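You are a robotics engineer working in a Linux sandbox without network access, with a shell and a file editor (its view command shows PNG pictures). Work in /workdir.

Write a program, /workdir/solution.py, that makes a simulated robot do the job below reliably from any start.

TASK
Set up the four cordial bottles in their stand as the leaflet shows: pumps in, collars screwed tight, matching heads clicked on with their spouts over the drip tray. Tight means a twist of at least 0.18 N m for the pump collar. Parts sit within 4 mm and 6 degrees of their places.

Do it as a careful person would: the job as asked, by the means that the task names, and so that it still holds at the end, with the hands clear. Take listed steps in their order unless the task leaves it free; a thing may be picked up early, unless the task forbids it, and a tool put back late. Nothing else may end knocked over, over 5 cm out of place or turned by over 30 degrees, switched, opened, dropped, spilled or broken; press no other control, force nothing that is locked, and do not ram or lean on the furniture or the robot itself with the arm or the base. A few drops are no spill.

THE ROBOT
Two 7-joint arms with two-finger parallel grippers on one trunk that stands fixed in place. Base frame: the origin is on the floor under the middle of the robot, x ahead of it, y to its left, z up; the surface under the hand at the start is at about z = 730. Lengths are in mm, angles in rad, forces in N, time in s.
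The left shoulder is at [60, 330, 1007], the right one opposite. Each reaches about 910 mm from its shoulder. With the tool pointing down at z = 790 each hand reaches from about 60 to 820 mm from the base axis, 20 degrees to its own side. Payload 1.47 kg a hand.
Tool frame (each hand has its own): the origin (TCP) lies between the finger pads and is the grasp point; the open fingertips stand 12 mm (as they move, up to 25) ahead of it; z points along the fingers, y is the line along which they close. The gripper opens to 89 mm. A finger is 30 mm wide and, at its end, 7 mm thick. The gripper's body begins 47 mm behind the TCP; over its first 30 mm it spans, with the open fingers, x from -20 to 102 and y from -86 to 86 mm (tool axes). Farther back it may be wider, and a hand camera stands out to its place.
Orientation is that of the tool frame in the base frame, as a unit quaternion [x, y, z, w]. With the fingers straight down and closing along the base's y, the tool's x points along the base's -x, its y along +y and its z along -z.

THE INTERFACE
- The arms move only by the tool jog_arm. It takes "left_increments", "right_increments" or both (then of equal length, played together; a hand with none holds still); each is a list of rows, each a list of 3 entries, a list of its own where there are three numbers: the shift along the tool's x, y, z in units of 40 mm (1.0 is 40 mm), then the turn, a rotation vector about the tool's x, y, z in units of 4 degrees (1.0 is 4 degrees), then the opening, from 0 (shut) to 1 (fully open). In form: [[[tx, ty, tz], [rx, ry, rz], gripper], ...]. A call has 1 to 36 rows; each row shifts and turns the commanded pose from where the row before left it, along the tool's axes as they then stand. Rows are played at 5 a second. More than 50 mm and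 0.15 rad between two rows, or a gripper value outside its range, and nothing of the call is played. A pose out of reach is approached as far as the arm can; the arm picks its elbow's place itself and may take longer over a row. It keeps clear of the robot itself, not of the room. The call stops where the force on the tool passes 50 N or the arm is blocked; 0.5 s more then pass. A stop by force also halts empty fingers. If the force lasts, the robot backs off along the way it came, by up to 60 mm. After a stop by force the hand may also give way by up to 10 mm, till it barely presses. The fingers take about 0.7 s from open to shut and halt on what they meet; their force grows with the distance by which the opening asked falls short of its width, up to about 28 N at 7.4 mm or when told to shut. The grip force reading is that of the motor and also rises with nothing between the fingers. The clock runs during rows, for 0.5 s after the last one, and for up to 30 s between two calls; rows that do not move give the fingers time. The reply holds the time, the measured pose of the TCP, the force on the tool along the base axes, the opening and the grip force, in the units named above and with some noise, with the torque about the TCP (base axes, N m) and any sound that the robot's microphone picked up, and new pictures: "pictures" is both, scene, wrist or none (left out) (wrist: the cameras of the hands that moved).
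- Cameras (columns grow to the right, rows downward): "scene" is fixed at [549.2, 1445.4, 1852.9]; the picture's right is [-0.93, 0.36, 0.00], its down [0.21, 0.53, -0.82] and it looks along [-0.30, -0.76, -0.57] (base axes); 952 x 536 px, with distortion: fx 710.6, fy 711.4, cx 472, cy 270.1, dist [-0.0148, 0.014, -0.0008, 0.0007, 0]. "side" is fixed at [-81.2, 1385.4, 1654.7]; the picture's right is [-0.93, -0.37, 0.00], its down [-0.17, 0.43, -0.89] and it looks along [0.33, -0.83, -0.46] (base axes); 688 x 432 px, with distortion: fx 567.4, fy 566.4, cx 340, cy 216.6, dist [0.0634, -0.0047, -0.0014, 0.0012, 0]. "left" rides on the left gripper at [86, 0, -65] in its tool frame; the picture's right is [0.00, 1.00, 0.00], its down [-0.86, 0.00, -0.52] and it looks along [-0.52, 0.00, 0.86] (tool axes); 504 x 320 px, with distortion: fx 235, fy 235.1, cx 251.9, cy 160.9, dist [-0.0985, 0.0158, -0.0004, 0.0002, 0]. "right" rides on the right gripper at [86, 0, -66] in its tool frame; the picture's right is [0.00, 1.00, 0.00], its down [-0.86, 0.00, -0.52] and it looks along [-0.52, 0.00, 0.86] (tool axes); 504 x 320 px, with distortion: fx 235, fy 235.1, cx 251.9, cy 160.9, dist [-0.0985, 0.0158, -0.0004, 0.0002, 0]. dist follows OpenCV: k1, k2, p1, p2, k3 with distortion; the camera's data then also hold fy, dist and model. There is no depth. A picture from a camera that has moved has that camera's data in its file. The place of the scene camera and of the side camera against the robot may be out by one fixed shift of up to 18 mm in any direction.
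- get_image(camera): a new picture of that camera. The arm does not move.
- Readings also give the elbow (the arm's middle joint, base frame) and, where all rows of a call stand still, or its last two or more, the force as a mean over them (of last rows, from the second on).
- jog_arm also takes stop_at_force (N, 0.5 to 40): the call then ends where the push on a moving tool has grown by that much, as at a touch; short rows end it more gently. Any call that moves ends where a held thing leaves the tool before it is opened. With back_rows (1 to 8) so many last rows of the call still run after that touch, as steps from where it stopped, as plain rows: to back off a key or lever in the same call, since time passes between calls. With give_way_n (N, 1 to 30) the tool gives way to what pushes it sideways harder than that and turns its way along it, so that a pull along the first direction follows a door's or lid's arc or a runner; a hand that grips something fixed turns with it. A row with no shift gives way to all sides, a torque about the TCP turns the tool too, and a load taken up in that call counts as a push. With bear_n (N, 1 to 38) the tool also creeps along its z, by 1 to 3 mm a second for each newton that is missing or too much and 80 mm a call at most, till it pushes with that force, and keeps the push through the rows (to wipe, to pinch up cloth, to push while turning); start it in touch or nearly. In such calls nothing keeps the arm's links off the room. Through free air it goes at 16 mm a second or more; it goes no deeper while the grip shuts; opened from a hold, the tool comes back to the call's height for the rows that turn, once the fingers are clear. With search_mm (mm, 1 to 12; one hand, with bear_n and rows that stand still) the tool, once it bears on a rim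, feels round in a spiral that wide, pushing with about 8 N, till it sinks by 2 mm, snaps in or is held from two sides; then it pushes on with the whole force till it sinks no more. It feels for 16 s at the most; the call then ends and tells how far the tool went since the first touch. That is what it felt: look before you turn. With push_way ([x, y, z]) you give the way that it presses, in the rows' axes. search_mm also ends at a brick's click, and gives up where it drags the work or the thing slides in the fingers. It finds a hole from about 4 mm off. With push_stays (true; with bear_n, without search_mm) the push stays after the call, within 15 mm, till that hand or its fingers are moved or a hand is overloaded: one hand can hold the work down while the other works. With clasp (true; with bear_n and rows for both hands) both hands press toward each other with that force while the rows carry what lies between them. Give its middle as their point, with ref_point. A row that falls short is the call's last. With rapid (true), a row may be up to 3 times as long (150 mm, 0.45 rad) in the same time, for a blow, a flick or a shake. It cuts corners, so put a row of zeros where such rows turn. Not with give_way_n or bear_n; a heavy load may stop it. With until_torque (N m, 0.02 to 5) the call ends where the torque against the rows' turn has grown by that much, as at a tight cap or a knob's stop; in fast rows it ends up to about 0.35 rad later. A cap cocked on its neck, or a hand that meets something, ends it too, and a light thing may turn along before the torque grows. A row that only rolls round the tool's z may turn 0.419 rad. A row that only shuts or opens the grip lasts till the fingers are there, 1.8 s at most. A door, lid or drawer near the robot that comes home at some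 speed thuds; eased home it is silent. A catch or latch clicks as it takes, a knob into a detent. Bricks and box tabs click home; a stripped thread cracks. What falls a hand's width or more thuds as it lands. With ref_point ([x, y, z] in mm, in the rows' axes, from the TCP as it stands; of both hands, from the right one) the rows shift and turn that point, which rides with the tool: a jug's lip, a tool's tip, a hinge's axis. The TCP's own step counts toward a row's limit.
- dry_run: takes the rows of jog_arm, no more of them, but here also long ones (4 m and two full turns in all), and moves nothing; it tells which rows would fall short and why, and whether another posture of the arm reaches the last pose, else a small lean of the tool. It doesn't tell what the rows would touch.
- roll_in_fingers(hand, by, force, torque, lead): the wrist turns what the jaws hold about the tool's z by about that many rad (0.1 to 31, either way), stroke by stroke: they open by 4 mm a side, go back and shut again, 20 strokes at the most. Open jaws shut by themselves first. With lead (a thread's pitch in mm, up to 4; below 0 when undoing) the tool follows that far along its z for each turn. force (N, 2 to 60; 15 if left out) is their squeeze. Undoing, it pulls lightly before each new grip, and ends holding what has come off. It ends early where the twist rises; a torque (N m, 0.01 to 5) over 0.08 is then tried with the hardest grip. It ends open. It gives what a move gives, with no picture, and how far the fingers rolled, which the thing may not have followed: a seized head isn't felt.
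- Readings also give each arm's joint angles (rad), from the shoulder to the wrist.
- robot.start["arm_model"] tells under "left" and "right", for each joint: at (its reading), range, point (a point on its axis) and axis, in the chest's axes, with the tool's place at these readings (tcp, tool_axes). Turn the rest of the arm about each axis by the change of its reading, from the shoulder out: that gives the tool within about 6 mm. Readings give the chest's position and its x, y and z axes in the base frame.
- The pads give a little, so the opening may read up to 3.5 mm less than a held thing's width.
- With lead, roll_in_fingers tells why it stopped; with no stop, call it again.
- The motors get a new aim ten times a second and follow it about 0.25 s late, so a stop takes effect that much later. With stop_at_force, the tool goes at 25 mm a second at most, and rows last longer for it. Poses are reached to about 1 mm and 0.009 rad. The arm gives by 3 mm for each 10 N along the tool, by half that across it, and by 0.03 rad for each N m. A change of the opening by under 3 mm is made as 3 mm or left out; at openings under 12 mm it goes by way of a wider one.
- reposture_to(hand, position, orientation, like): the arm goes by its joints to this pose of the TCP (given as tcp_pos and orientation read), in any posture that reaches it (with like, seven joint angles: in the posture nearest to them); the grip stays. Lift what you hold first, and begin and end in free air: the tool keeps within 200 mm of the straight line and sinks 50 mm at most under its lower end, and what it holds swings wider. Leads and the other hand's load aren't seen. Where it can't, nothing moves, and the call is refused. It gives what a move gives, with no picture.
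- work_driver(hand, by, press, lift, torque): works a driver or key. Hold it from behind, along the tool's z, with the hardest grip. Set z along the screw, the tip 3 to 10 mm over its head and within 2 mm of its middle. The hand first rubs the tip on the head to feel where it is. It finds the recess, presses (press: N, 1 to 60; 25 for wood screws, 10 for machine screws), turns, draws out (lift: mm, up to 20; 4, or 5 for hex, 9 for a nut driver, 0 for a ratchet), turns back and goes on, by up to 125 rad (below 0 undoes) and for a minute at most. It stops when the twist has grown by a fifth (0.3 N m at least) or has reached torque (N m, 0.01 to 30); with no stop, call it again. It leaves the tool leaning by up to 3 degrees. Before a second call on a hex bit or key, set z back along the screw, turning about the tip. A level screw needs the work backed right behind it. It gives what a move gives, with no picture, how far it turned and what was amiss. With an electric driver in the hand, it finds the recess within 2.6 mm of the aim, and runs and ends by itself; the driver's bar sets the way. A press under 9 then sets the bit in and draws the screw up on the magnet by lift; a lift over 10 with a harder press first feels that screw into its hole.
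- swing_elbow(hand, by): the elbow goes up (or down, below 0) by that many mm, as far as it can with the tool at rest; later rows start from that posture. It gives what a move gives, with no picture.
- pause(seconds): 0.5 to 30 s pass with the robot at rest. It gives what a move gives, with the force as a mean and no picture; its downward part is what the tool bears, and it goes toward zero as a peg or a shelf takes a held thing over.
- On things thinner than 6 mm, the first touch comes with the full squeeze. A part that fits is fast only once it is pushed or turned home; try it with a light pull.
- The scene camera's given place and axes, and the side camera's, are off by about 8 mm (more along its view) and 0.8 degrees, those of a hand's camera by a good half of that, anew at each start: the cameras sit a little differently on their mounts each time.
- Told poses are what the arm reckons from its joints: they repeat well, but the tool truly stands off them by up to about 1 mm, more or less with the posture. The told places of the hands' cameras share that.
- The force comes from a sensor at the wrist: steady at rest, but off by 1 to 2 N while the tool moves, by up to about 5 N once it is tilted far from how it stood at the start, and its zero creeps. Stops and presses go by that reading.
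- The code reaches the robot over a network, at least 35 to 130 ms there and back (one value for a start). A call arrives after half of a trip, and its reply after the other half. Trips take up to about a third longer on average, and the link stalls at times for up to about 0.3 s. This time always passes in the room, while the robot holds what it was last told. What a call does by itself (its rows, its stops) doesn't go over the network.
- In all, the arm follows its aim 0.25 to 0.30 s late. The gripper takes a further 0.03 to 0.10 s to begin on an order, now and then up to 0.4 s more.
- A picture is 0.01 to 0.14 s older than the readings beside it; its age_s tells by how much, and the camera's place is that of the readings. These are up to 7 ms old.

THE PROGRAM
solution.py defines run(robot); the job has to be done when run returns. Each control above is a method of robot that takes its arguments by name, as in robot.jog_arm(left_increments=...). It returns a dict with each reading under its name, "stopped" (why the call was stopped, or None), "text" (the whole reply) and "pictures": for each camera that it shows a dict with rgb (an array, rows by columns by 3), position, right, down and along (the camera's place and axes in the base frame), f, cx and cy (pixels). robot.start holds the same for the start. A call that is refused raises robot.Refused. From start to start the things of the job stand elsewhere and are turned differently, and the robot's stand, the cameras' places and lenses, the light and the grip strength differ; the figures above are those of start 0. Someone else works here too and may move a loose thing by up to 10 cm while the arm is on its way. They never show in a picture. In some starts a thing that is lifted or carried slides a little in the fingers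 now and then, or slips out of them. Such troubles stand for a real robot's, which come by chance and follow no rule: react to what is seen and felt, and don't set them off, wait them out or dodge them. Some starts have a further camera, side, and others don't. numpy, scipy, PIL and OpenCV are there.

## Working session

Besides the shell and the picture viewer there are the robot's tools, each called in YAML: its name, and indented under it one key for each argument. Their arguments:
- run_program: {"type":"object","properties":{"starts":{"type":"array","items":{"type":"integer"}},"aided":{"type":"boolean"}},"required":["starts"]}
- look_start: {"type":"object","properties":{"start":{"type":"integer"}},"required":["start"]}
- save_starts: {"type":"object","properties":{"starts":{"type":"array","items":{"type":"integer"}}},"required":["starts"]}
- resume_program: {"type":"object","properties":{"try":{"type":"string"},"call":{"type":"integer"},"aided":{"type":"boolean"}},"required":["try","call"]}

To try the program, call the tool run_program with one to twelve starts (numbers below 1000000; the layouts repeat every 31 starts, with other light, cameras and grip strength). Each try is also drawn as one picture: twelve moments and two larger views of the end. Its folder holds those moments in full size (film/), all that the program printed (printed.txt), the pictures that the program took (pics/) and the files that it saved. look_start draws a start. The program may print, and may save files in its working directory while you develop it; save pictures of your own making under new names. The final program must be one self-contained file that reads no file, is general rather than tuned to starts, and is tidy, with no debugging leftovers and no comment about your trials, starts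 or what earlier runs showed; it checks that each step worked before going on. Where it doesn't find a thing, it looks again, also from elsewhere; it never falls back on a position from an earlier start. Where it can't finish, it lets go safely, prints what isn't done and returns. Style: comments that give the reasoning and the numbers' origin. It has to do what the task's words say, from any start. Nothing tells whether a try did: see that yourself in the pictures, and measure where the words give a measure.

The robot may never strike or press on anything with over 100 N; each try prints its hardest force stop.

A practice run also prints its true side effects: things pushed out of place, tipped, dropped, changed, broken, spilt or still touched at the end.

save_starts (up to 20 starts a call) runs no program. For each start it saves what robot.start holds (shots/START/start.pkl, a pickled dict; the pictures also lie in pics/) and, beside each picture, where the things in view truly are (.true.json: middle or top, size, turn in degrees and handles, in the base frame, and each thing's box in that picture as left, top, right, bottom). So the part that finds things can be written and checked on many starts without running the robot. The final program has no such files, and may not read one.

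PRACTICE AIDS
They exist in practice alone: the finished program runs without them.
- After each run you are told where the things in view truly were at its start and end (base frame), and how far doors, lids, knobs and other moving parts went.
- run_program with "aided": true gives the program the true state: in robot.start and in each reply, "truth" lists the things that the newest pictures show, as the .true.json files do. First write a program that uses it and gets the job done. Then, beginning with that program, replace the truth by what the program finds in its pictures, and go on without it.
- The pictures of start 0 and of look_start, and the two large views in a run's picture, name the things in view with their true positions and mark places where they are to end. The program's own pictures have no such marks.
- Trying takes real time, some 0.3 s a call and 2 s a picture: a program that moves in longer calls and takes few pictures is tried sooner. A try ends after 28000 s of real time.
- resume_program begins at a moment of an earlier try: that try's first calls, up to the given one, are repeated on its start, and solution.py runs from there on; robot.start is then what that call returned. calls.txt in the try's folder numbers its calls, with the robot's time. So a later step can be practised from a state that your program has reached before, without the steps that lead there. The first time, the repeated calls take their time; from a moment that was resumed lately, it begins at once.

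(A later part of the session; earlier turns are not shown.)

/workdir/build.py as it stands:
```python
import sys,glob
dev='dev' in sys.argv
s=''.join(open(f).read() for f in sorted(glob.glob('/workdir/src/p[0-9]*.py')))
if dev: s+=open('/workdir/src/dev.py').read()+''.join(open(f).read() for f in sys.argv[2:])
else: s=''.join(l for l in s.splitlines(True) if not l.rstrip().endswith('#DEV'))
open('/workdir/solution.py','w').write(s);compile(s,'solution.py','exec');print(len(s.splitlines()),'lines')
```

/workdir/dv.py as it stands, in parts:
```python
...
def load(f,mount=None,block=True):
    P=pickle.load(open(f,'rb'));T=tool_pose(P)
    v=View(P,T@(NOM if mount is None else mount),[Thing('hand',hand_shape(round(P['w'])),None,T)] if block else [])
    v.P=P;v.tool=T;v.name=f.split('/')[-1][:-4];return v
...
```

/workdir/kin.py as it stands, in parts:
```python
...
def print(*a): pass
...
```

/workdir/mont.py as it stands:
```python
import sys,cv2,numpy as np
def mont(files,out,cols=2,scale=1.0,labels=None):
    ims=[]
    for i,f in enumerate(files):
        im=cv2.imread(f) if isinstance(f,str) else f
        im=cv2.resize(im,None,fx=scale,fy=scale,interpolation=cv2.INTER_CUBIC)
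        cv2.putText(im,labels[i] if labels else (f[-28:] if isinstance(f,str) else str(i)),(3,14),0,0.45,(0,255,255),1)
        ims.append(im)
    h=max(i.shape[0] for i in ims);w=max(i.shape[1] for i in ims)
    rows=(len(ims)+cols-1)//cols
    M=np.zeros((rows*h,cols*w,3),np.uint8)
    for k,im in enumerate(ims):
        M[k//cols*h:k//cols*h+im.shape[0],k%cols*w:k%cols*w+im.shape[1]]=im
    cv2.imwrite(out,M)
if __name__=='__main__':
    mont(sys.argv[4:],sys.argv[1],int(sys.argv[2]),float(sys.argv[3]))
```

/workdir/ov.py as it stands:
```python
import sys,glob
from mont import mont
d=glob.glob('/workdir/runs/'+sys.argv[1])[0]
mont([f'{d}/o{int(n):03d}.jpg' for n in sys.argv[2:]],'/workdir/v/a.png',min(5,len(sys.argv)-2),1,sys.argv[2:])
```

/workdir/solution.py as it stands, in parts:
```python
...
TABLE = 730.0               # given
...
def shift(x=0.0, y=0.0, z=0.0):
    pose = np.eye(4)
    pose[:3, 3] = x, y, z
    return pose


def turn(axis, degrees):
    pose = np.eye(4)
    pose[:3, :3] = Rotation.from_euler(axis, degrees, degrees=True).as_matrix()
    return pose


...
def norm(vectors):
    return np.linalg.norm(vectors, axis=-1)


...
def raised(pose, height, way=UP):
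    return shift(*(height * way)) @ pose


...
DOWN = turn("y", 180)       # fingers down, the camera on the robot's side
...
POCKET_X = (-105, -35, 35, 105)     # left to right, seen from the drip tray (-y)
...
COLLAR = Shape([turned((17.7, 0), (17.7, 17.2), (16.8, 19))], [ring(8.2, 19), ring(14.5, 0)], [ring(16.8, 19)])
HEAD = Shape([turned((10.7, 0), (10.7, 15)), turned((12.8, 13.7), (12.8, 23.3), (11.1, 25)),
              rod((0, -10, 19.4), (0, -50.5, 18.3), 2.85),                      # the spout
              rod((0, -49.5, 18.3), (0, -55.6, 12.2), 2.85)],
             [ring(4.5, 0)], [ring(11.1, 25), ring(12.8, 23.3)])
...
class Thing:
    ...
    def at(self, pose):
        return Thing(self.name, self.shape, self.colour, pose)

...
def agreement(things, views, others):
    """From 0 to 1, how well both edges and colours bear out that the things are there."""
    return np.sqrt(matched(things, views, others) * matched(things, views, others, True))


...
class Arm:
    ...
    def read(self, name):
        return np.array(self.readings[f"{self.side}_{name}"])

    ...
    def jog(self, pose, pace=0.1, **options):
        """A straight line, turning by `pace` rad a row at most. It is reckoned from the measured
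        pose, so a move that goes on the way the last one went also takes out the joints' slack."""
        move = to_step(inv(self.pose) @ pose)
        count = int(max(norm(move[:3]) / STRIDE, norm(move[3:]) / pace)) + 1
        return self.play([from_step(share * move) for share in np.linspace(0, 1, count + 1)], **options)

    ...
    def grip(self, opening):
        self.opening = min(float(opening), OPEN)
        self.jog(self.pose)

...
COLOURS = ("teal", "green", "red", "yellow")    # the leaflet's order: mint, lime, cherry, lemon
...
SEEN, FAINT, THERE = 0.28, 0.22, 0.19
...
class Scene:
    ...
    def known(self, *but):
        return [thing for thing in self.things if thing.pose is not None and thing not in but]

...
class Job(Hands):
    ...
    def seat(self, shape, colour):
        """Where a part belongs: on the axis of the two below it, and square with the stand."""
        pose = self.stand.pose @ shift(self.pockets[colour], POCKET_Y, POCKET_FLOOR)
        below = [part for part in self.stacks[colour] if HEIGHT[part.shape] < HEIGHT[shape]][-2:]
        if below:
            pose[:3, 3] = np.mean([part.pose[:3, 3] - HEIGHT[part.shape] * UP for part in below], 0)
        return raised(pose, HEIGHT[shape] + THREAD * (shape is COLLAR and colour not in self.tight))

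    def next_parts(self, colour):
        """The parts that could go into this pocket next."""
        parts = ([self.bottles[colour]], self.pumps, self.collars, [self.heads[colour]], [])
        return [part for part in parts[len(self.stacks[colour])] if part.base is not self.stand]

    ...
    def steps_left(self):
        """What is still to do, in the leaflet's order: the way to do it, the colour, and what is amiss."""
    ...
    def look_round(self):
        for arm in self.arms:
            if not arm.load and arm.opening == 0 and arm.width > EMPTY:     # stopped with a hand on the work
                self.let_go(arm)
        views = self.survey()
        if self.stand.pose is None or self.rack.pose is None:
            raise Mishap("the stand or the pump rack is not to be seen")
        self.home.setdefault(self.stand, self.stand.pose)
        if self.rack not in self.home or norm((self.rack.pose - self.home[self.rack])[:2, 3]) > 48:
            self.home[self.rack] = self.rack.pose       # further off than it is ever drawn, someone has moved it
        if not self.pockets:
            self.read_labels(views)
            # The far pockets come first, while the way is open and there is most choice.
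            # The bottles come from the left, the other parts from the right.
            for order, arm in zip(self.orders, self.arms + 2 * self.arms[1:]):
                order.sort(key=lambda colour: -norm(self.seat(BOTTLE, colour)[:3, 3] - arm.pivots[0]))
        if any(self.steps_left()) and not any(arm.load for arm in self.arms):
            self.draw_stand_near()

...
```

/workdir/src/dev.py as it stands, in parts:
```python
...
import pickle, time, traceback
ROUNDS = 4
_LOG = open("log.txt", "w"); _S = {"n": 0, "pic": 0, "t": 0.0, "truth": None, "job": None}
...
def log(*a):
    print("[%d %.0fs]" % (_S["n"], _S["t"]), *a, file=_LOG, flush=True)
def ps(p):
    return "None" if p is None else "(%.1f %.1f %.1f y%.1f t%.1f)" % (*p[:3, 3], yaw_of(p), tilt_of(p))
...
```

View /workdir/v/a.png

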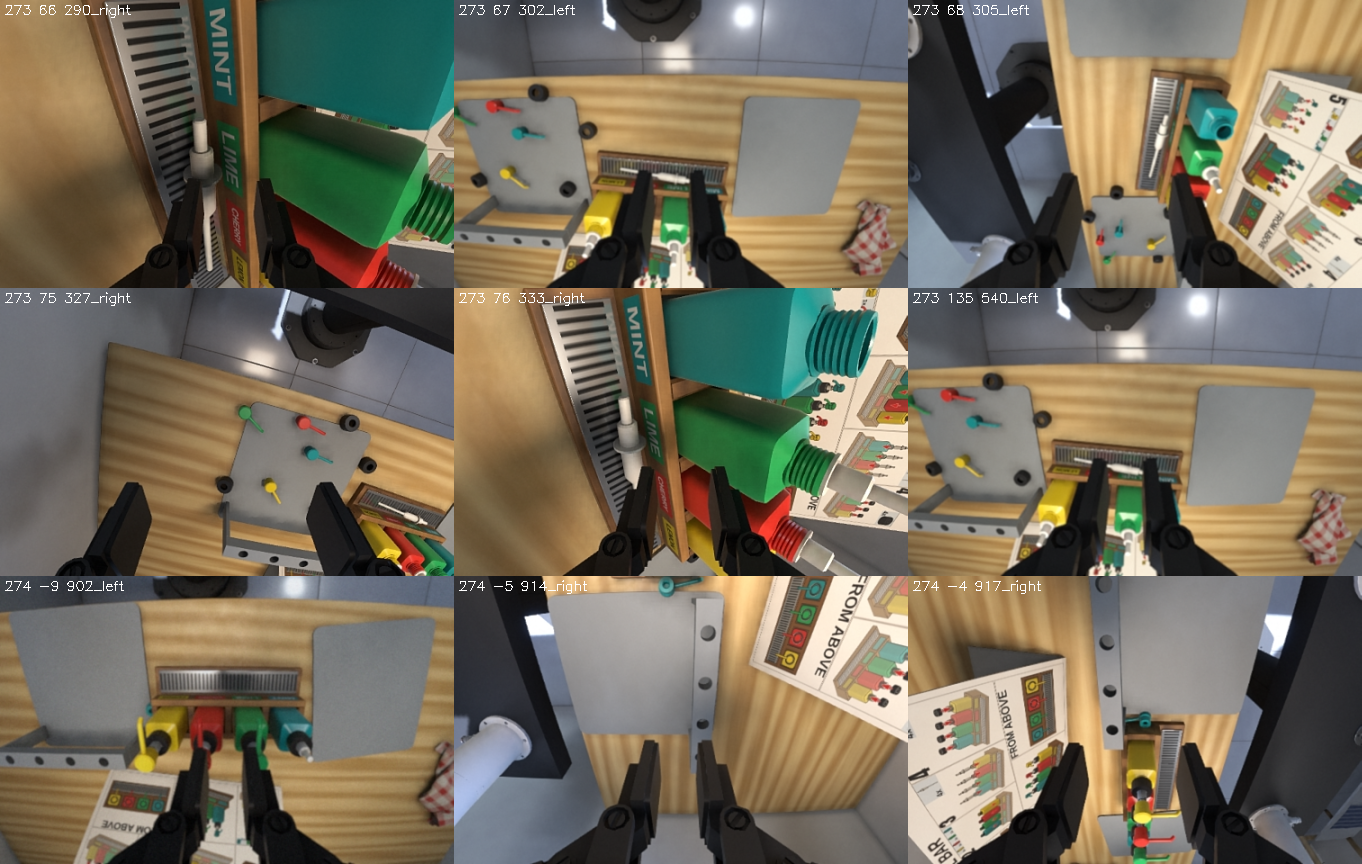

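```bash
cd /workdir
ls x_*.py; cat x_drop.py; cat kin.py | head -60; grep -n "" runs/035_start273/calls.txt | sed -n '228,262p' | cut -d: -f2 | tr '\n' ';'
```

```text
x_drop.py
x_slide.py

# practice only: the jaws open on the way once for each kind of part, to exercise the recovery
_rng = np.random.default_rng()
_when = {s: int(_rng.integers(4)) for s in (BOTTLE, PUMP, COLLAR, HEAD)}
_far = {s: _rng.uniform(40, 260) for s in _when}
_play = Arm.play
def _dplay(self, poses, **o):
    J = _S["job"]; p = self.load
    if p and not o and len(poses) > 2 and p.shape in _when and sum(t.base is J.stand for t in J.things if t.shape is p.shape) >= _when[p.shape]:
        ab = [self.pose @ inv(poses[0]) @ q for q in poses]
        d = [norm((q @ self.hold - p.lay)[:2, 3]) > _far[p.shape] for q in ab]
        if any(d[1:]):
            k = d.index(True, 1); del _when[p.shape]
            _play(self, poses[:k + 1]); log("DROP", p.name, ps(p.pose))
            self.load = None; self.grip(self.width + 12); self.grip(0); self.load = p; self.jog(self.pose)
            raise Mishap("it stayed in the hand")
    return _play(self, poses, **o)
Arm.play = _dplay
# kinematic dry run of the planner on true layouts: kin.py starts...
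exec(open('/workdir/ld.py').read().split('if __name__')[0])
import types
from lay import truth
VERB='-v' in sys.argv
def log(*a):
    if VERB or a[0]=='MISHAP': OUT.append(' '.join(map(str,a)))
class Fake:
    class Refused(Exception): pass
    def __init__(s,n): s.start=pickle.load(open(f'shots/{n%31}/start.pkl','rb'));s.n=0;s.w=0
    def st(s,a,pose,j=None):
        if j is None:
            J_,ok=a.solve([pose],0);j=J_[0]
            if not ok[0]: OUT.append('JOG out of reach '+ps(pose@DOWN))
        s.n+=1
        return {a.side+'_tcp_pos':pose[:3,3],a.side+'_orientation':Rotation.from_matrix(pose[:3,:3]).as_quat(),a.side+'_joint angles':j,'stopped':None,'text':'snap'}
    def reposture_to(s,hand,position,orientation,like):
        p=shift(*position);p[:3,:3]=Rotation.from_quat(orientation).as_matrix();return s.st(s.J.arms[hand=='right'],p,np.array(like))
    def jog_arm(s,**k):
        a=s.J.arms['right_increments' in k];p=a.pose
        for t,r,g in k[a.side+'_increments']: p=p@from_step(np.r_[40*np.array(t),np.radians(4*np.array(r))])
        if a.load and k.get('stop_at_force')==TOUCH/2: p=raised(p,3)
        elif a.load and k.get('stop_at_force')==TOUCH:
            lo=TABLE+POCKET_FLOOR+HEIGHT[a.load.shape]+6*(a.load.shape is COLLAR);p=raised(p,max(0,lo-(p@a.hold)[2,3]))
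        R=s.st(a,p);R[a.side+'_gripper_width']=g*89 if g else (a.grasp.width if a.load else s.w);R['stopped']='torque' if 'until_torque' in k else None;return R
    def roll_in_fingers(s,hand,**k):
        a=s.J.arms[hand=='right'];return dict(s.st(a,raised(a.pose,-6)),stopped='torque asked for',**{'fingers rolled':11.8})
def setup(n):
    R=Fake(n);J=Job(R);R.J=J
    for a in J.arms: a.mount=NOM
    T=true_things(truth(n));K=pickle.load(open(f'v/known{n}.pkl','rb')) if os.path.exists(f'v/known{n}.pkl') else None
    for i,t in enumerate(J.things):
        if K: t.pose=K[i]
        else:
            c=[x for x in T if x.shape is t.shape and x.colour==t.colour]
            if c: t.pose=c[0].pose;T.remove(c[0])
        if t.shape is PUMP: t.base=J.rack
        if t.shape is COLLAR and t.pose[2,2]<-.9: t.pose=t.pose@shift(z=19)@turn('y',180)
    def survey():
        J.park(J.arms[1])
        for a in J.arms:
            for l in LOOKOUTS[a.side]: J.travel(a,tool_at(*l))
        return []
    J.survey=survey;J.review=lambda *a:0;J.view=lambda *a:None;J.refit=lambda *a,**k:True
    tk=J.take
    def take(part,st,rev):
        R.w=st.grasp.width;OUT.append('%s%s:%s%.0f'%(part.colour[0] if part.shape in(BOTTLE,HEAD) else '',part.name.split()[-1][0].upper(),st.arm.side[0],st.cost)+(' '+ps(st.tool@DOWN) if VERB else ''));return tk(part,st,lambda *a:0)
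    J.take=take
    for nm in ('set_down','hand_over','slide'):
        def w(*a,f=getattr(J,nm),nm=nm,**k): OUT.append(nm);return f(*a,**k)
        setattr(J,nm,w)
    return J,R
fitted=lambda t,*a,**k:t
agreement=matched=lambda *a:1
spun=lambda *a:[]
print_=print
def print(*a): pass
if __name__=='__main__':
  for n in [int(a) for a in sys.argv[1:] if a!='-v']:
    OUT=[];t0=time.time();J,R=setup(n)
228 455.6 s reposture_to;229 457.3 s jog_arm;230 458.1 s reposture_to;231 460.8 s jog_arm;232 462.0 s reposture_to;233 462.8 s jog_arm;234 465.0 s jog_arm;235 465.9 s reposture_to;236 467.1 s jog_arm;237 468.0 s reposture_to;238 469.2 s jog_arm;239 470.1 s reposture_to;240 471.2 s jog_arm;241 472.0 s jog_arm;242 474.1 s jog_arm;243 480.3 s jog_arm;244 481.7 s jog_arm;245 482.8 s jog_arm;246 483.6 s jog_arm;247 487.8 s jog_arm;248 489.9 s reposture_to;249 491.3 s reposture_to;250 492.1 s jog_arm;251 494.6 s jog_arm;252 495.4 s jog_arm;253 497.9 s jog_arm;254 499.0 s jog_arm;255 499.8 s jog_arm;256 500.9 s jog_arm;257 502.3 s jog_arm;258 503.8 s reposture_to;259 506.3 s reposture_to;260 508.6 s reposture_to;261 515.6 s reposture_to;262 517.0 s jog_arm;
```

```bash
cd /workdir; python3 - <<'E'
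import pickle
S=pickle.load(open('shots/0/start.pkl','rb'))
import json,numpy as np
am=json.dumps(S['arm_model'],default=lambda o:np.asarray(o).tolist())
open('x_resume.py','w').write('''
# practice only: pick the job up in the middle of an earlier try (aided), and stop after _N installs
_AM = '''+am+'''
_N = [1]
_run2 = run
def run(robot):
    robot.start.setdefault("arm_model", _AM)
    print("resumed: widths", robot.start["left_gripper_width"], robot.start["right_gripper_width"])
    for side in ("left", "right"):
        if robot.start[side + "_tcp_pos"][2] < 900:
            a = Arm(robot, dict(robot.start), side); print(ps(a.pose @ DOWN), a.read("force")); a.grip(a.width + 16); a.jog(raised(a.pose, 130), stop_at_force=6); a.jog(raised(a.pose, 130), stop_at_force=6)
    _run2(robot)
_ts = Job.take_stock
def _dts(self, things, views, least=SEEN):
    if len(things) > 2 and not any(self.stacks.values()):
        self.pockets = dict(zip(COLOURS, POCKET_X))
        for c in COLOURS:
            for name in ("cordial bottle", "pump", "pump collar", "pump head"):
                p = self.next_parts(c)[0]; seat = self.seat(p.shape, c)
                T = [t for t in _ALL if t["name"] == name and norm(p.at(seat).middle - t["centre"]) < 14]
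                if p.shape is COLLAR and T and T[0]["centre"][2] < 885: self.tight.add(c); seat = self.seat(COLLAR, c)
                if not T and not (p.shape is HEAD and c == "yellow" and agreement(p.at(seat), views, self.known()) > 0.2): break
                p.pose, p.base = seat, self.stand; self.stacks[c].append(p)
                if p.shape is HEAD: self.clicked.add(c)
    _ts(self, things, views, least)
Job.take_stock = _dts
_ALL = []
_c2 = Arm.call
def _dc2(self, control, **k):
    r = _c2(self, control, **k); _ALL.extend(r.get("truth") or []); return r
Arm.call = _dc2
class _Done(BaseException): pass
_inst = Job.install
def _dinst(self, *a):
    _inst(self, *a); _N[0] -= 1
    if not _N[0]: print("INSTALLED"); self.steps_left = lambda: iter(()); self.look_round = lambda: None
Job.install = _dinst
''')
E
python3 build.py dev x_resume.py; sed -i 's/^ROUNDS = 4/ROUNDS = 1/' solution.py
```

```text
2030 lines
```

resume_program:
  try: "035_start273"
  call: 255
  aided: true

```text
start 273: the program crashed; ended at 500 s after 0 calls; force stops 0; side effects: pb pump2 is still touched; picture: runs/036_start273/film.png
truly, at the start (base frame, mm): bottle stand middle [589.0, 83.0, 758.0], turned -95.0 degrees; cordial bottle middle [592.0, 409.0, 807.0], turned 145.0 degrees; pump middle [650.0, -137.0, 825.0], turned -90.0 degrees; cordial bottle middle [447.0, 354.0, 807.0], turned -70.0 degrees; pump middle [650.0, -199.0, 825.0], turned -90.0 degrees; cordial bottle middle [587.0, 317.0, 807.0], turned -111.0 degrees; pump middle [650.0, -261.0, 825.0], turned -90.0 degrees; cordial bottle middle [402.0, 268.0, 807.0], turned 114.0 degrees; pump middle [650.0, -323.0, 825.0], turned -90.0 degrees; pump collar middle [380.0, -161.0,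 743.0], turned 73.0 degrees; pump head middle [466.0, -196.0, 748.0], turned 170.0 degrees; pump collar middle [461.0, -70.0, 739.0], turned -28.0 degrees; pump head middle [427.0, -361.0, 742.0], turned 147.0 degrees; pump collar middle [604.0, -140.0, 745.0], turned -178.0 degrees; pump head middle [408.0, -240.0, 748.0], turned 168.0 degrees; pump collar middle [587.0, -375.0, 744.0], turned -1.0 degrees
truly, at the end (base frame, mm): bottle stand middle [589.0, 83.0, 758.0], turned -95.0 degrees; cordial bottle middle [626.0, 184.0, 817.0], turned 85.0 degrees; pump middle [615.0, 46.0, 847.0], turned -75.0 degrees; cordial bottle middle [620.0, 114.0, 817.0], turned 175.0 degrees; pump middle [554.0, 77.0, 762.0], turned 171.0 degrees; cordial bottle middle [613.0, 45.0, 817.0], turned 174.0 degrees; pump middle [621.0, 115.0, 847.0], turned -55.0 degrees; cordial bottle middle [606.0, -25.0, 817.0], turned 85.0 degrees; pump middle [607.0, -24.0, 847.0], turned -68.0 degrees; pump collar middle [380.0, -161.0, 743.0], turned 73.0 degrees; pump head middle [466.0, -196.0, 748.0], turned 170.0 degrees; pump collar middle [461.0, -70.0, 739.0], turned -28.0 degrees; pump head middle [427.0, -361.0, 742.0], turned 147.0 degrees; pump collar middle [604.0, -140.0, 745.0], turned -178.0 degrees; pump head middle [408.0, -240.0, 748.0], turned 168.0 degrees; pump collar middle [587.0, -375.0, 744.0], turned -1.0 degrees
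.run_path("solution.py")["run"](Robot())
          ~~~~~~~~~~~~~~^^^^^^^^^^^^^^^
  File "<frozen runpy>", line 294, in run_path
  File "<frozen runpy>", line 98, in _run_module_code
  File "<frozen runpy>", line 88, in _run_code
  File "solution.py", line 1996, in <module>
    _AM = {"left": {"at": [0.7203, 0.02653, 0.09983, 1.63293, -0.00227, 1.48231, -2.32111], "range": [[-3.05433, 3.05433], [-2.02458, 2.05949], [-3.05433, 3.05433], [-0.05236, 3.15905], [-3.05433, 3.05433], [-1.65806, 3.10669], [-3.05433, 3.05433]], "point": [[60.0, 330.0, 0.0], [60.0, 330.0, 0.0], [65.8, 324.9, 292.9], [101.6, 286.5, 291.5], [339.1, 32.1, 338.4], [339.1, 32.1, 338.4], [390.9, -23.5, 241.4]], "axis": [[0.0, 0.0, -1.0], [0.6597, 0.7516, 0.0], [-0.0199, 0.0175, -0.9997], [0.7313, 0.6821, -0.0026], [-0.6792, 0.7286, 0.0884], [0.7314, 0.6819, -0.0003], [0.0002, 0.0003, 1.0]], "slides": [false, false, false, false, false, false, false], "tcp": [390.8, -23.6, 91.6], "tool_axes": [[-1.0, -0.0001, 0.0002], [-0.0001, 1.0, -0.0003], [-0.0002, -0.0003, -1.0]]}, "right": {"at": [-0.99047, -0.64752, 0.64403, 2.22023, 0.37315, 1.47306, 2.65342], "range": [[-3.05433, 3.05433], [-2.02458, 2.05949], [-3.05433, 3.05433], [-0.05236, 3.15905], [-3.05433, 3.05433], [-1.65806, 3.10669], [-3.05433, 3.05433]], "point": [[60.0, -330.0, 0.0], [60.0, -330.0, 0.0], [-36.9, -182.2, 233.7], [7.8, -192.9, 259.0], [328.2, -331.5, 297.3], [328.2, -331.5, 297.3], [395.3, -367.1, 200.2]], "axis": [[0.0, 0.0, 1.0], [0.8363, 0.5482, 0.0], [-0.3307, 0.5045, 0.7976], [0.4062, 0.8389, -0.3622], [0.8784, -0.4677, -0.0981], [0.47, 0.8827, 0.0007], [-0.0001, 0.0008, -1.0]], "slides": [false, false, false, false, false, false, false], "tcp": [395.3, -367.0, 50.4], "tool_axes": [[-1.0, 0.0012, 0.0001], [0.0012, 1.0, 0.0008], [-0.0001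, 0.0008, -1.0]]}}
                                                                                                                                                                                                                                                                                                                                                                                                                                                                                                                                                                                                                               ^^^^^
NameError: name 'false' is not defined. Did you mean: 'False'?
```

```bash
cd /workdir; sed -i 's/false/False/g' x_resume.py; python3 build.py dev x_resume.py; sed -i 's/^ROUNDS = 4/ROUNDS = 1/' solution.py
```

```text
2030 lines
```

resume_program:
  try: "035_start273"
  call: 255
  aided: true

```text
start 273: the program ran to its end; ended at 575 s after 33 calls; force stops 0; side effects: none; picture: runs/037_start273/film.png
truly, at the start (base frame, mm): bottle stand middle [589.0, 83.0, 758.0], turned -95.0 degrees; cordial bottle middle [592.0, 409.0, 807.0], turned 145.0 degrees; pump middle [650.0, -137.0, 825.0], turned -90.0 degrees; cordial bottle middle [447.0, 354.0, 807.0], turned -70.0 degrees; pump middle [650.0, -199.0, 825.0], turned -90.0 degrees; cordial bottle middle [587.0, 317.0, 807.0], turned -111.0 degrees; pump middle [650.0, -261.0, 825.0], turned -90.0 degrees; cordial bottle middle [402.0, 268.0, 807.0], turned 114.0 degrees; pump middle [650.0, -323.0, 825.0], turned -90.0 degrees; pump collar middle [380.0, -161.0, 743.0], turned 73.0 degrees; pump head middle [466.0, -196.0, 748.0], turned 170.0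 degrees; pump collar middle [461.0, -70.0, 739.0], turned -28.0 degrees; pump head middle [427.0, -361.0, 742.0], turned 147.0 degrees; pump collar middle [604.0, -140.0, 745.0], turned -178.0 degrees; pump head middle [408.0, -240.0, 748.0], turned 168.0 degrees; pump collar middle [587.0, -375.0, 744.0], turned -1.0 degrees
truly, at the end (base frame, mm): bottle stand middle [589.0, 83.0, 758.0], turned -95.0 degrees; cordial bottle middle [626.0, 184.0, 817.0], turned 85.0 degrees; pump middle [615.0, 46.0, 847.0], turned -75.0 degrees; cordial bottle middle [620.0, 114.0, 817.0], turned 175.0 degrees; pump middle [554.0, 77.0, 761.0], turned 172.0 degrees; cordial bottle middle [613.0, 45.0, 817.0], turned 174.0 degrees; pump middle [621.0, 115.0, 847.0], turned -55.0 degrees; cordial bottle middle [606.0, -25.0, 817.0], turned 85.0 degrees; pump middle [607.0, -24.0, 847.0], turned -68.0 degrees; pump collar middle [380.0, -161.0, 743.0], turned 73.0 degrees; pump head middle [466.0, -196.0, 748.0], turned 170.0 degrees; pump collar middle [461.0, -70.0, 739.0], turned -28.0 degrees; pump head middle [427.0, -361.0, 742.0], turned 147.0 degrees; pump collar middle [604.0, -140.0, 745.0], turned -178.0 degrees; pump head middle [408.0, -240.0, 748.0], turned 168.0 degrees; pump collar middle [587.0, -375.0, 744.0], turned -1.0 degrees
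resumed: widths 88.8 24.4
(542.7 116.1 785.9 y-97.6 t40.5) [ 0.1 -0.8 -1. ]
Not done at the teal bottle: the bottle is not in place.
Not done at the green bottle: the bottle is not in place.
Not done at the red bottle: the bottle is not in place.
Not done at the yellow bottle: the bottle is not in place.
Not done at the teal bottle: the pump is not in place.
Not done at the green bottle: the pump is not in place.
Not done at the red bottle: the pump is not in place.
Not done at the yellow bottle: the pump is not in place.
Not done at the teal bottle: the collar is not in place.
Not done at the teal bottle: the collar is not tight.
Not done at the green bottle: the collar is not in place.
Not done at the green bottle: the collar is not tight.
Not done at the red bottle: the collar is not in place.
Not done at the red bottle: the collar is not tight.
Not done at the yellow bottle: the collar is not in place.
Not done at the yellow bottle: the collar is not tight.
Not done at the teal bottle: the head is not in place.
Not done at the teal bottle: the head is not clicked on.
Not done at the green bottle: the head is not in place.
Not done at the green bottle: the head is not clicked on.
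Not done at the red bottle: the head is not in place.
Not done at the red bottle: the head is not clicked on.
Not done at the yellow bottle: the head is not in place.
Not done at the yellow bottle: the head is not clicked on.
                                     ~~~~~~~~~^^^^^^^^^^^^
  File "solution.py", line 1543, in seat
    pose = self.stand.pose @ shift(self.pockets[colour], POCKET_Y, POCKET_FLOOR)
           ~~~~~~~~~~~~~~~~^~~~~~~~~~~~~~~~~~~~~~~~~~~~~~~~~~~~~~~~~~~~~~~~~~~~~
ValueError: matmul: Input operand 0 does not have enough dimensions (has 0, gufunc core with signature (n?,k),(k,m?)->(n?,m?) requires 1)
```

```bash
cd /workdir; python3 - <<'E'
s=open('x_resume.py').read()
s=s.replace('''    if len(things) > 2 and not any(self.stacks.values()):
''','''    if not self.pockets:
        S = [t for t in _ALL if t["name"] == "bottle stand"][-1]; self.stand.pose = shift(*S["centre"][:2], TABLE) @ turn("z", S["yaw"])
''').replace('''    if not _N[0]: print''','''    if not _N[0]: log("INSTALLED"); print''')
s+='''_leave = Job.leave
def _dleave(self):
    print("left:", [x[1:] for x in self.steps_left()][:1]); self.steps_left = lambda: iter(()); _leave(self)
Job.leave = _dleave
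'''
open('x_resume.py','w').write(s)
E
python3 build.py dev x_resume.py; sed -i 's/^ROUNDS = 4/ROUNDS = 1/' solution.py
```

```text
2035 lines
```

resume_program:
  try: "035_start273"
  call: 255
  aided: true

```text
start 273: the program ran to its end; ended at 714 s after 83 calls; force stops 0; side effects: none; picture: runs/038_start273/film.png
truly, at the start (base frame, mm): bottle stand middle [589.0, 83.0, 758.0], turned -95.0 degrees; cordial bottle middle [592.0, 409.0, 807.0], turned 145.0 degrees; pump middle [650.0, -137.0, 825.0], turned -90.0 degrees; cordial bottle middle [447.0, 354.0, 807.0], turned -70.0 degrees; pump middle [650.0, -199.0, 825.0], turned -90.0 degrees; cordial bottle middle [587.0, 317.0, 807.0], turned -111.0 degrees; pump middle [650.0, -261.0, 825.0], turned -90.0 degrees; cordial bottle middle [402.0, 268.0, 807.0], turned 114.0 degrees; pump middle [650.0, -323.0, 825.0], turned -90.0 degrees; pump collar middle [380.0, -161.0, 743.0], turned 73.0 degrees; pump head middle [466.0, -196.0, 748.0], turned 170.0 degrees; pump collar middle [461.0, -70.0, 739.0], turned -28.0 degrees; pump head middle [427.0, -361.0, 742.0], turned 147.0 degrees; pump collar middle [604.0, -140.0, 745.0], turned -178.0 degrees; pump head middle [408.0, -240.0, 748.0], turned 168.0 degrees; pump collar middle [587.0, -375.0, 744.0], turned -1.0 degrees
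truly, at the end (base frame, mm): bottle stand middle [589.0, 83.0, 758.0], turned -95.0 degrees; cordial bottle middle [626.0, 184.0, 817.0], turned 85.0 degrees; pump middle [615.0, 46.0, 847.0], turned -75.0 degrees; cordial bottle middle [620.0, 114.0, 817.0], turned 175.0 degrees; pump middle [554.0, 76.0, 761.0], turned 172.0 degrees; cordial bottle middle [613.0, 45.0, 817.0], turned 174.0 degrees; pump middle [621.0, 115.0, 847.0], turned -55.0 degrees; cordial bottle middle [606.0, -25.0, 817.0], turned 85.0 degrees; pump middle [607.0, -24.0, 847.0], turned -68.0 degrees; pump collar middle [380.0, -161.0, 743.0], turned 73.0 degrees; pump head middle [466.0, -196.0, 748.0], turned 170.0 degrees; pump collar middle [461.0, -70.0, 739.0], turned -28.0 degrees; pump head middle [427.0, -361.0, 742.0], turned 147.0 degrees; pump collar middle [604.0, -140.0, 745.0], turned -178.0 degrees; pump head middle [408.0, -240.0, 748.0], turned 168.0 degrees; pump collar middle [587.0, -375.0, 744.0], turned -1.0 degrees
resumed: widths 88.8 24.4
(542.7 116.1 785.9 y-97.6 t40.5) [ 0.1 -0.8 -1. ]
Looking round again: the fingers met something on their way to the pump.
Looking round again: the fingers met something on their way to the pump.
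left: [('teal', 'the pump is not in place')]
```

```bash
cd /workdir; grep -v '\]      \.' runs/038_start273/log.txt | grep -v "stock .*\(bottle\|head\|collar\)" | cut -c1-190 | head -50; cat ld.py | head -40
```

```text
[33 576s]   refit#1 teal bottle (624.6 182.6 746.0 y-94.8 t0.0) d [-0.1 -2.  -0. ] agr 0.44 ERR [-1.4 -1.4 -0. ] tilt 0
[33 576s]   confirm#2 pump (624.9 184.8 766.1 y-95.3 t0.2) d [0.3 2.  0.1] agr 0.09 ERR far
[33 576s]   refit#3 pump (620.3 114.4 766.0 y-95.3 t0.0) d [ 2.1 -0.5 -0. ] agr 0.53 ERR [-0.7 -0.6  0. ] tilt 0
[33 576s]   confirm#4 collar (619.7 114.6 879.9 y-95.3 t0.1) d [ 0.4 -0.1 -0.1] agr 0.0 ERR far
[33 576s]   confirm#5 collar (619.7 114.6 879.9 y-95.3 t0.1) d [ 0.4 -0.1 -0.1] agr 0.0 ERR far
[33 576s]   confirm#6 collar (619.7 114.6 879.9 y-95.3 t0.1) d [ 0.4 -0.1 -0.1] agr 0.0 ERR far
[33 576s]   confirm#7 collar (619.7 114.6 879.9 y-95.3 t0.1) d [ 0.4 -0.1 -0.1] agr 0.0 ERR far
[33 576s]   refit#8 pump (613.4 47.4 766.0 y-95.3 t0.0) d [1.7 2.2 0. ] agr 0.23 ERR [-1.6  1.4  0. ] tilt 0
[33 576s]   confirm#9 collar (612.5 47.1 880.0 y-95.3 t0.0) d [-0.1  0.8  0. ] agr 0.03 ERR far
[33 576s]   confirm#10 collar (612.5 47.1 880.0 y-95.3 t0.0) d [-0.1  0.8  0. ] agr 0.03 ERR far
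[33 576s]   confirm#11 collar (612.5 47.1 880.0 y-95.3 t0.0) d [-0.1  0.8  0. ] agr 0.03 ERR far
[33 576s]   confirm#12 collar (612.5 47.1 880.0 y-95.3 t0.0) d [-0.1  0.8  0. ] agr 0.03 ERR far
[33 576s]   refit#13 pump (606.9 -22.8 766.0 y-95.3 t0.0) d [ 1.6  1.7 -0. ] agr 0.42 ERR [-0.1  1.2  0.1] tilt 0
[33 576s]   confirm#14 collar (607.2 -24.4 879.9 y-95.3 t0.1) d [ 1.1 -0.7 -0.1] agr 0.01 ERR far
[33 576s]   confirm#15 collar (607.2 -24.4 879.9 y-95.3 t0.1) d [ 1.1 -0.7 -0.1] agr 0.01 ERR far
[33 576s]   confirm#16 collar (607.2 -24.4 879.9 y-95.3 t0.1) d [ 1.1 -0.7 -0.1] agr 0.01 ERR far
[33 576s]   confirm#17 collar (607.2 -24.4 879.9 y-95.3 t0.1) d [ 1.1 -0.7 -0.1] agr 0.01 ERR far
[33 576s]   refit#18 teal bottle (624.8 183.6 746.0 y-94.8 t0.0) d [-0.2  0.5  0. ] agr 0.45 ERR [-1.2 -0.4  0. ] tilt 0
[33 576s]   confirm#19 pump (626.2 186.0 766.1 y-95.3 t0.2) d [1.7 2.2 0.1] agr 0.09 ERR far
[33 576s]   refit#20 pump (620.4 115.4 766.0 y-95.3 t0.0) d [-0.2  0.5  0. ] agr 0.52 ERR [-0.6  0.4  0.1] tilt 0
[33 576s]   confirm#21 collar (619.6 116.1 880.0 y-95.3 t0.1) d [ 0.1  0.7 -0. ] agr 0.0 ERR far
[33 576s]   confirm#22 collar (619.6 116.1 880.0 y-95.3 t0.1) d [ 0.1  0.7 -0. ] agr 0.0 ERR far
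[33 576s]   confirm#23 collar (619.6 116.1 880.0 y-95.3 t0.1) d [ 0.1  0.7 -0. ] agr 0.0 ERR far
[33 576s]   confirm#24 collar (619.6 116.1 880.0 y-95.3 t0.1) d [ 0.1  0.7 -0. ] agr 0.0 ERR far
[33 576s]   refit#25 pump (614.0 49.0 766.0 y-95.3 t0.0) d [0.3 1.1 0. ] agr 0.25 ERR [-1.   3.   0.1] tilt 0
[33 576s]   confirm#26 collar (613.5 47.8 880.0 y-95.3 t0.0) d [ 0.4  0.5 -0. ] agr 0.03 ERR far
[33 576s]   confirm#27 collar (613.5 47.8 880.0 y-95.3 t0.0) d [ 0.4  0.5 -0. ] agr 0.03 ERR far
[33 576s]   confirm#28 collar (613.5 47.8 880.0 y-95.3 t0.0) d [ 0.4  0.5 -0. ] agr 0.03 ERR far
[33 576s]   confirm#29 collar (613.5 47.8 880.0 y-95.3 t0.0) d [ 0.4  0.5 -0. ] agr 0.03 ERR far
[33 576s]   refit#30 pump (606.8 -23.2 766.0 y-95.3 t0.0) d [-0.4 -0.9  0. ] agr 0.44 ERR [-0.2  0.8  0. ] tilt 0
[33 576s]   confirm#31 collar (604.8 -23.9 879.9 y-95.3 t0.1) d [-1.4 -0.3 -0.1] agr 0.03 ERR far
[33 576s]   confirm#32 collar (604.8 -23.9 879.9 y-95.3 t0.1) d [-1.4 -0.3 -0.1] agr 0.03 ERR far
[33 576s]   confirm#33 collar (604.8 -23.9 879.9 y-95.3 t0.1) d [-1.4 -0.3 -0.1] agr 0.03 ERR far
[33 576s]   confirm#34 collar (604.8 -23.9 879.9 y-95.3 t0.1) d [-1.4 -0.3 -0.1] agr 0.03 ERR far
[33 576s]   refit#35 teal bottle (624.9 183.9 746.0 y-94.7 t0.0) d [-0.1  0.2 -0. ] agr 0.44 ERR [-1.1 -0.1  0. ] tilt 0
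[33 576s]   confirm#36 pump (626.5 186.4 766.1 y-95.3 t0.2) d [1.8 2.2 0.1] agr 0.1 ERR far
[33 576s]   refit#37 pump (620.6 115.7 766.0 y-95.3 t0.0) d [0.  0.2 0. ] agr 0.53 ERR [-0.4  0.7  0.1] tilt 0
[33 576s]   confirm#38 collar (619.8 116.2 880.0 y-95.3 t0.1) d [ 0.1  0.6 -0. ] agr 0.0 ERR far
[33 576s]   confirm#39 collar (619.8 116.2 880.0 y-95.3 t0.1) d [ 0.1  0.6 -0. ] agr 0.0 ERR far
[33 576s]   confirm#40 collar (619.8 116.2 880.0 y-95.3 t0.1) d [ 0.1  0.6 -0. ] agr 0.0 ERR far
[33 576s]   confirm#41 collar (619.8 116.2 880.0 y-95.3 t0.1) d [ 0.1  0.6 -0. ] agr 0.0 ERR far
[33 576s]   refit#42 pump (614.3 49.8 766.0 y-95.3 t0.0) d [0.1 0.7 0. ] agr 0.26 ERR [-0.7  3.8  0.1] tilt 0
[33 576s]   confirm#43 collar (613.5 47.9 880.0 y-95.3 t0.0) d [ 0.2  0.1 -0. ] agr 0.03 ERR far
[33 576s]   confirm#44 collar (613.5 47.9 880.0 y-95.3 t0.0) d [ 0.2  0.1 -0. ] agr 0.03 ERR far
[33 576s]   confirm#45 collar (613.5 47.9 880.0 y-95.3 t0.0) d [ 0.2  0.1 -0. ] agr 0.03 ERR far
[33 576s]   confirm#46 collar (613.5 47.9 880.0 y-95.3 t0.0) d [ 0.2  0.1 -0. ] agr 0.03 ERR far
[33 576s]   refit#47 pump (606.8 -23.2 766.0 y-95.3 t0.0) d [-0.1 -0.2  0. ] agr 0.45 ERR [-0.2  0.8  0. ] tilt 0
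[33 576s]   confirm#48 collar (606.6 -23.1 880.0 y-95.3 t0.1) d [ 0.4  0.5 -0. ] agr 0.02 ERR far
[33 576s]   confirm#49 collar (606.6 -23.1 880.0 y-95.3 t0.1) d [ 0.4  0.5 -0. ] agr 0.02 ERR far
[33 576s]   confirm#50 collar (606.6 -23.1 880.0 y-95.3 t0.1) d [ 0.4  0.5 -0. ] agr 0.02 ERR far
# offline access to dev-run shots
import os;os.environ["OMP_NUM_THREADS"]=os.environ["OPENBLAS_NUM_THREADS"]="1"
import pickle,glob,time,sys
exec(open('/workdir/dv.py').read().replace('p[12]*','p[1-9]*'))
np.set_printoptions(suppress=True, linewidth=200, legacy="1.25")
def log(*a): print(*a)
def dev_fit(*a): pass
def dev_hold(*a): pass
def blank():
    return [Thing("stand", STAND, "brown"), Thing("pump rack", RACK, "edge"),Thing("leaflet", LEAFLET, "white")]+[Thing(c+" bottle",BOTTLE,c) for c in COLS]+[Thing("pump",PUMP,"white") for c in COLS]+[Thing(c+" head",HEAD,c) for c in COLS]+[Thing("collar",COLLAR,"black") for c in COLS]
def shot(run,n,load=True):
    d=glob.glob(f'/workdir/runs/{run}')[0];D=pickle.load(open(f'{d}/s{n:04d}.pkl','rb'))
    if D['mount'] is None:
        for f in sorted(glob.glob(d+'/s0*.pkl')):
            E=pickle.load(open(f,'rb'))
            if E['side']==D['side'] and E['mount'] is not None: D['mount'],D['gain']=E['mount'],E['gain'];break
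    P=D['P'];P['rgb']=cv2.imdecode(P['rgb'],1);T=blank()
    for t,p in zip(T,D['things']): t.pose=p
    hand=Thing('hand',hand_shape(round(D['w'])),None,D['pose'])
    v=View(P,D['pose']@D['mount'],[hand]+([T[D['load']]] if load and D['load'] is not None else []),D['gain'])
    v.D=D;v.T=T;v.true=true_things(D['truth']) if D['truth'] else [];v.n=n;v.hand=hand
    return v
def shots(run): return [int(f[-8:-4]) for f in sorted(glob.glob(glob.glob(f'/workdir/runs/{run}')[0]+'/s[0-9]*.pkl'))]
def ps(p): return "None" if p is None else "(%.1f %.1f %.1f y%.1f t%.1f)" % (*p[:3, 3], yaw_of(p), tilt_of(p))
if __name__=='__main__':
    # ld.py run k [t|b|n] n n n
    ims=[]
    for n in sys.argv[4:]:
        v=shot(sys.argv[1],int(n));ims.append(draw(v,{'t':v.true,'b':[t for t in v.T if t.pose is not None],'n':[]}[sys.argv[3]],float(sys.argv[2])))
    mont(ims,'/workdir/v/a.png',2 if len(ims)<5 else 3,1,sys.argv[4:])
```

```bash
cd /workdir; cat > lg.sh <<'E'
# the recovery-related lines of a dev log
grep -v '\]      \.' $1/log.txt | grep -v "confirm#\|refit#.* \(stand\|pump rack\)\|labels\|DRIFT\|POSTURE" | grep -v "refit#.* \(746.0\|766.0\|874.0\|880.0\|917.5\) y" | grep -v "stock \(stand\|leaflet\|pump rack\)\|stock .* t0.0)" | grep -v "stock .*\(${2:-zzz}\)" | cut -c1-170
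E
bash lg.sh runs/038_start273 'head\|collar' | head -24; python3 ov.py 038_start273 $(bash lg.sh runs/038_start273 | grep -o "refit#[0-9]* pump" | tr -dc '0-9\n' | head -6)
```

```text
[33 576s]    stock pump (542.2 -2.6 755.8 y81.8 t85.3) agr 0.67 ERR [-0.3  0.4  1.4] tilt 85
[33 576s] INSTALL pump -> teal cpu 67
[33 576s] TAKE pump left cost 110.3 grasp 36.0 foot 1 tool (539.4 28.8 778.4 y81.8 t20.5) way [0. 0. 1.]
[38 616s]   refit#56 pump (541.7 -2.5 755.8 y81.8 t85.3) d [-0.5  0.1  0. ] agr 0.51 ERR [-0.8  0.5  1.4] tilt 85
[40 620s]   refit#57 pump (541.4 -2.4 755.8 y81.8 t85.3) d [-0.2  0.  -0. ] agr 0.64 ERR [-1.   0.5  1.4] tilt 85
[42 623s] MISHAP the fingers met something on their way to the pump
[71 678s]    stock pump (542.5 -2.7 754.7 y81.9 t85.3) agr 0.68 ERR [-0.   1.3  0.4] tilt 85
[71 678s] INSTALL pump -> teal cpu 81
[71 678s] TAKE pump left cost 118.6 grasp 36.0 foot 1 tool (539.7 28.7 777.3 y81.9 t20.5) way [0. 0. 1.]
[76 700s]   refit#62 pump (541.8 -2.6 754.7 y81.9 t85.3) d [-0.7  0.1  0. ] agr 0.54 ERR [-0.7  1.4  0.4] tilt 85
[78 703s]   refit#63 pump (542.1 -1.9 754.7 y81.8 t85.3) d [0.3 0.7 0. ] agr 0.59 ERR [-0.4  2.1  0.4] tilt 85
[80 707s] MISHAP the fingers met something on their way to the pump
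[83 714s] END cpu 85
```

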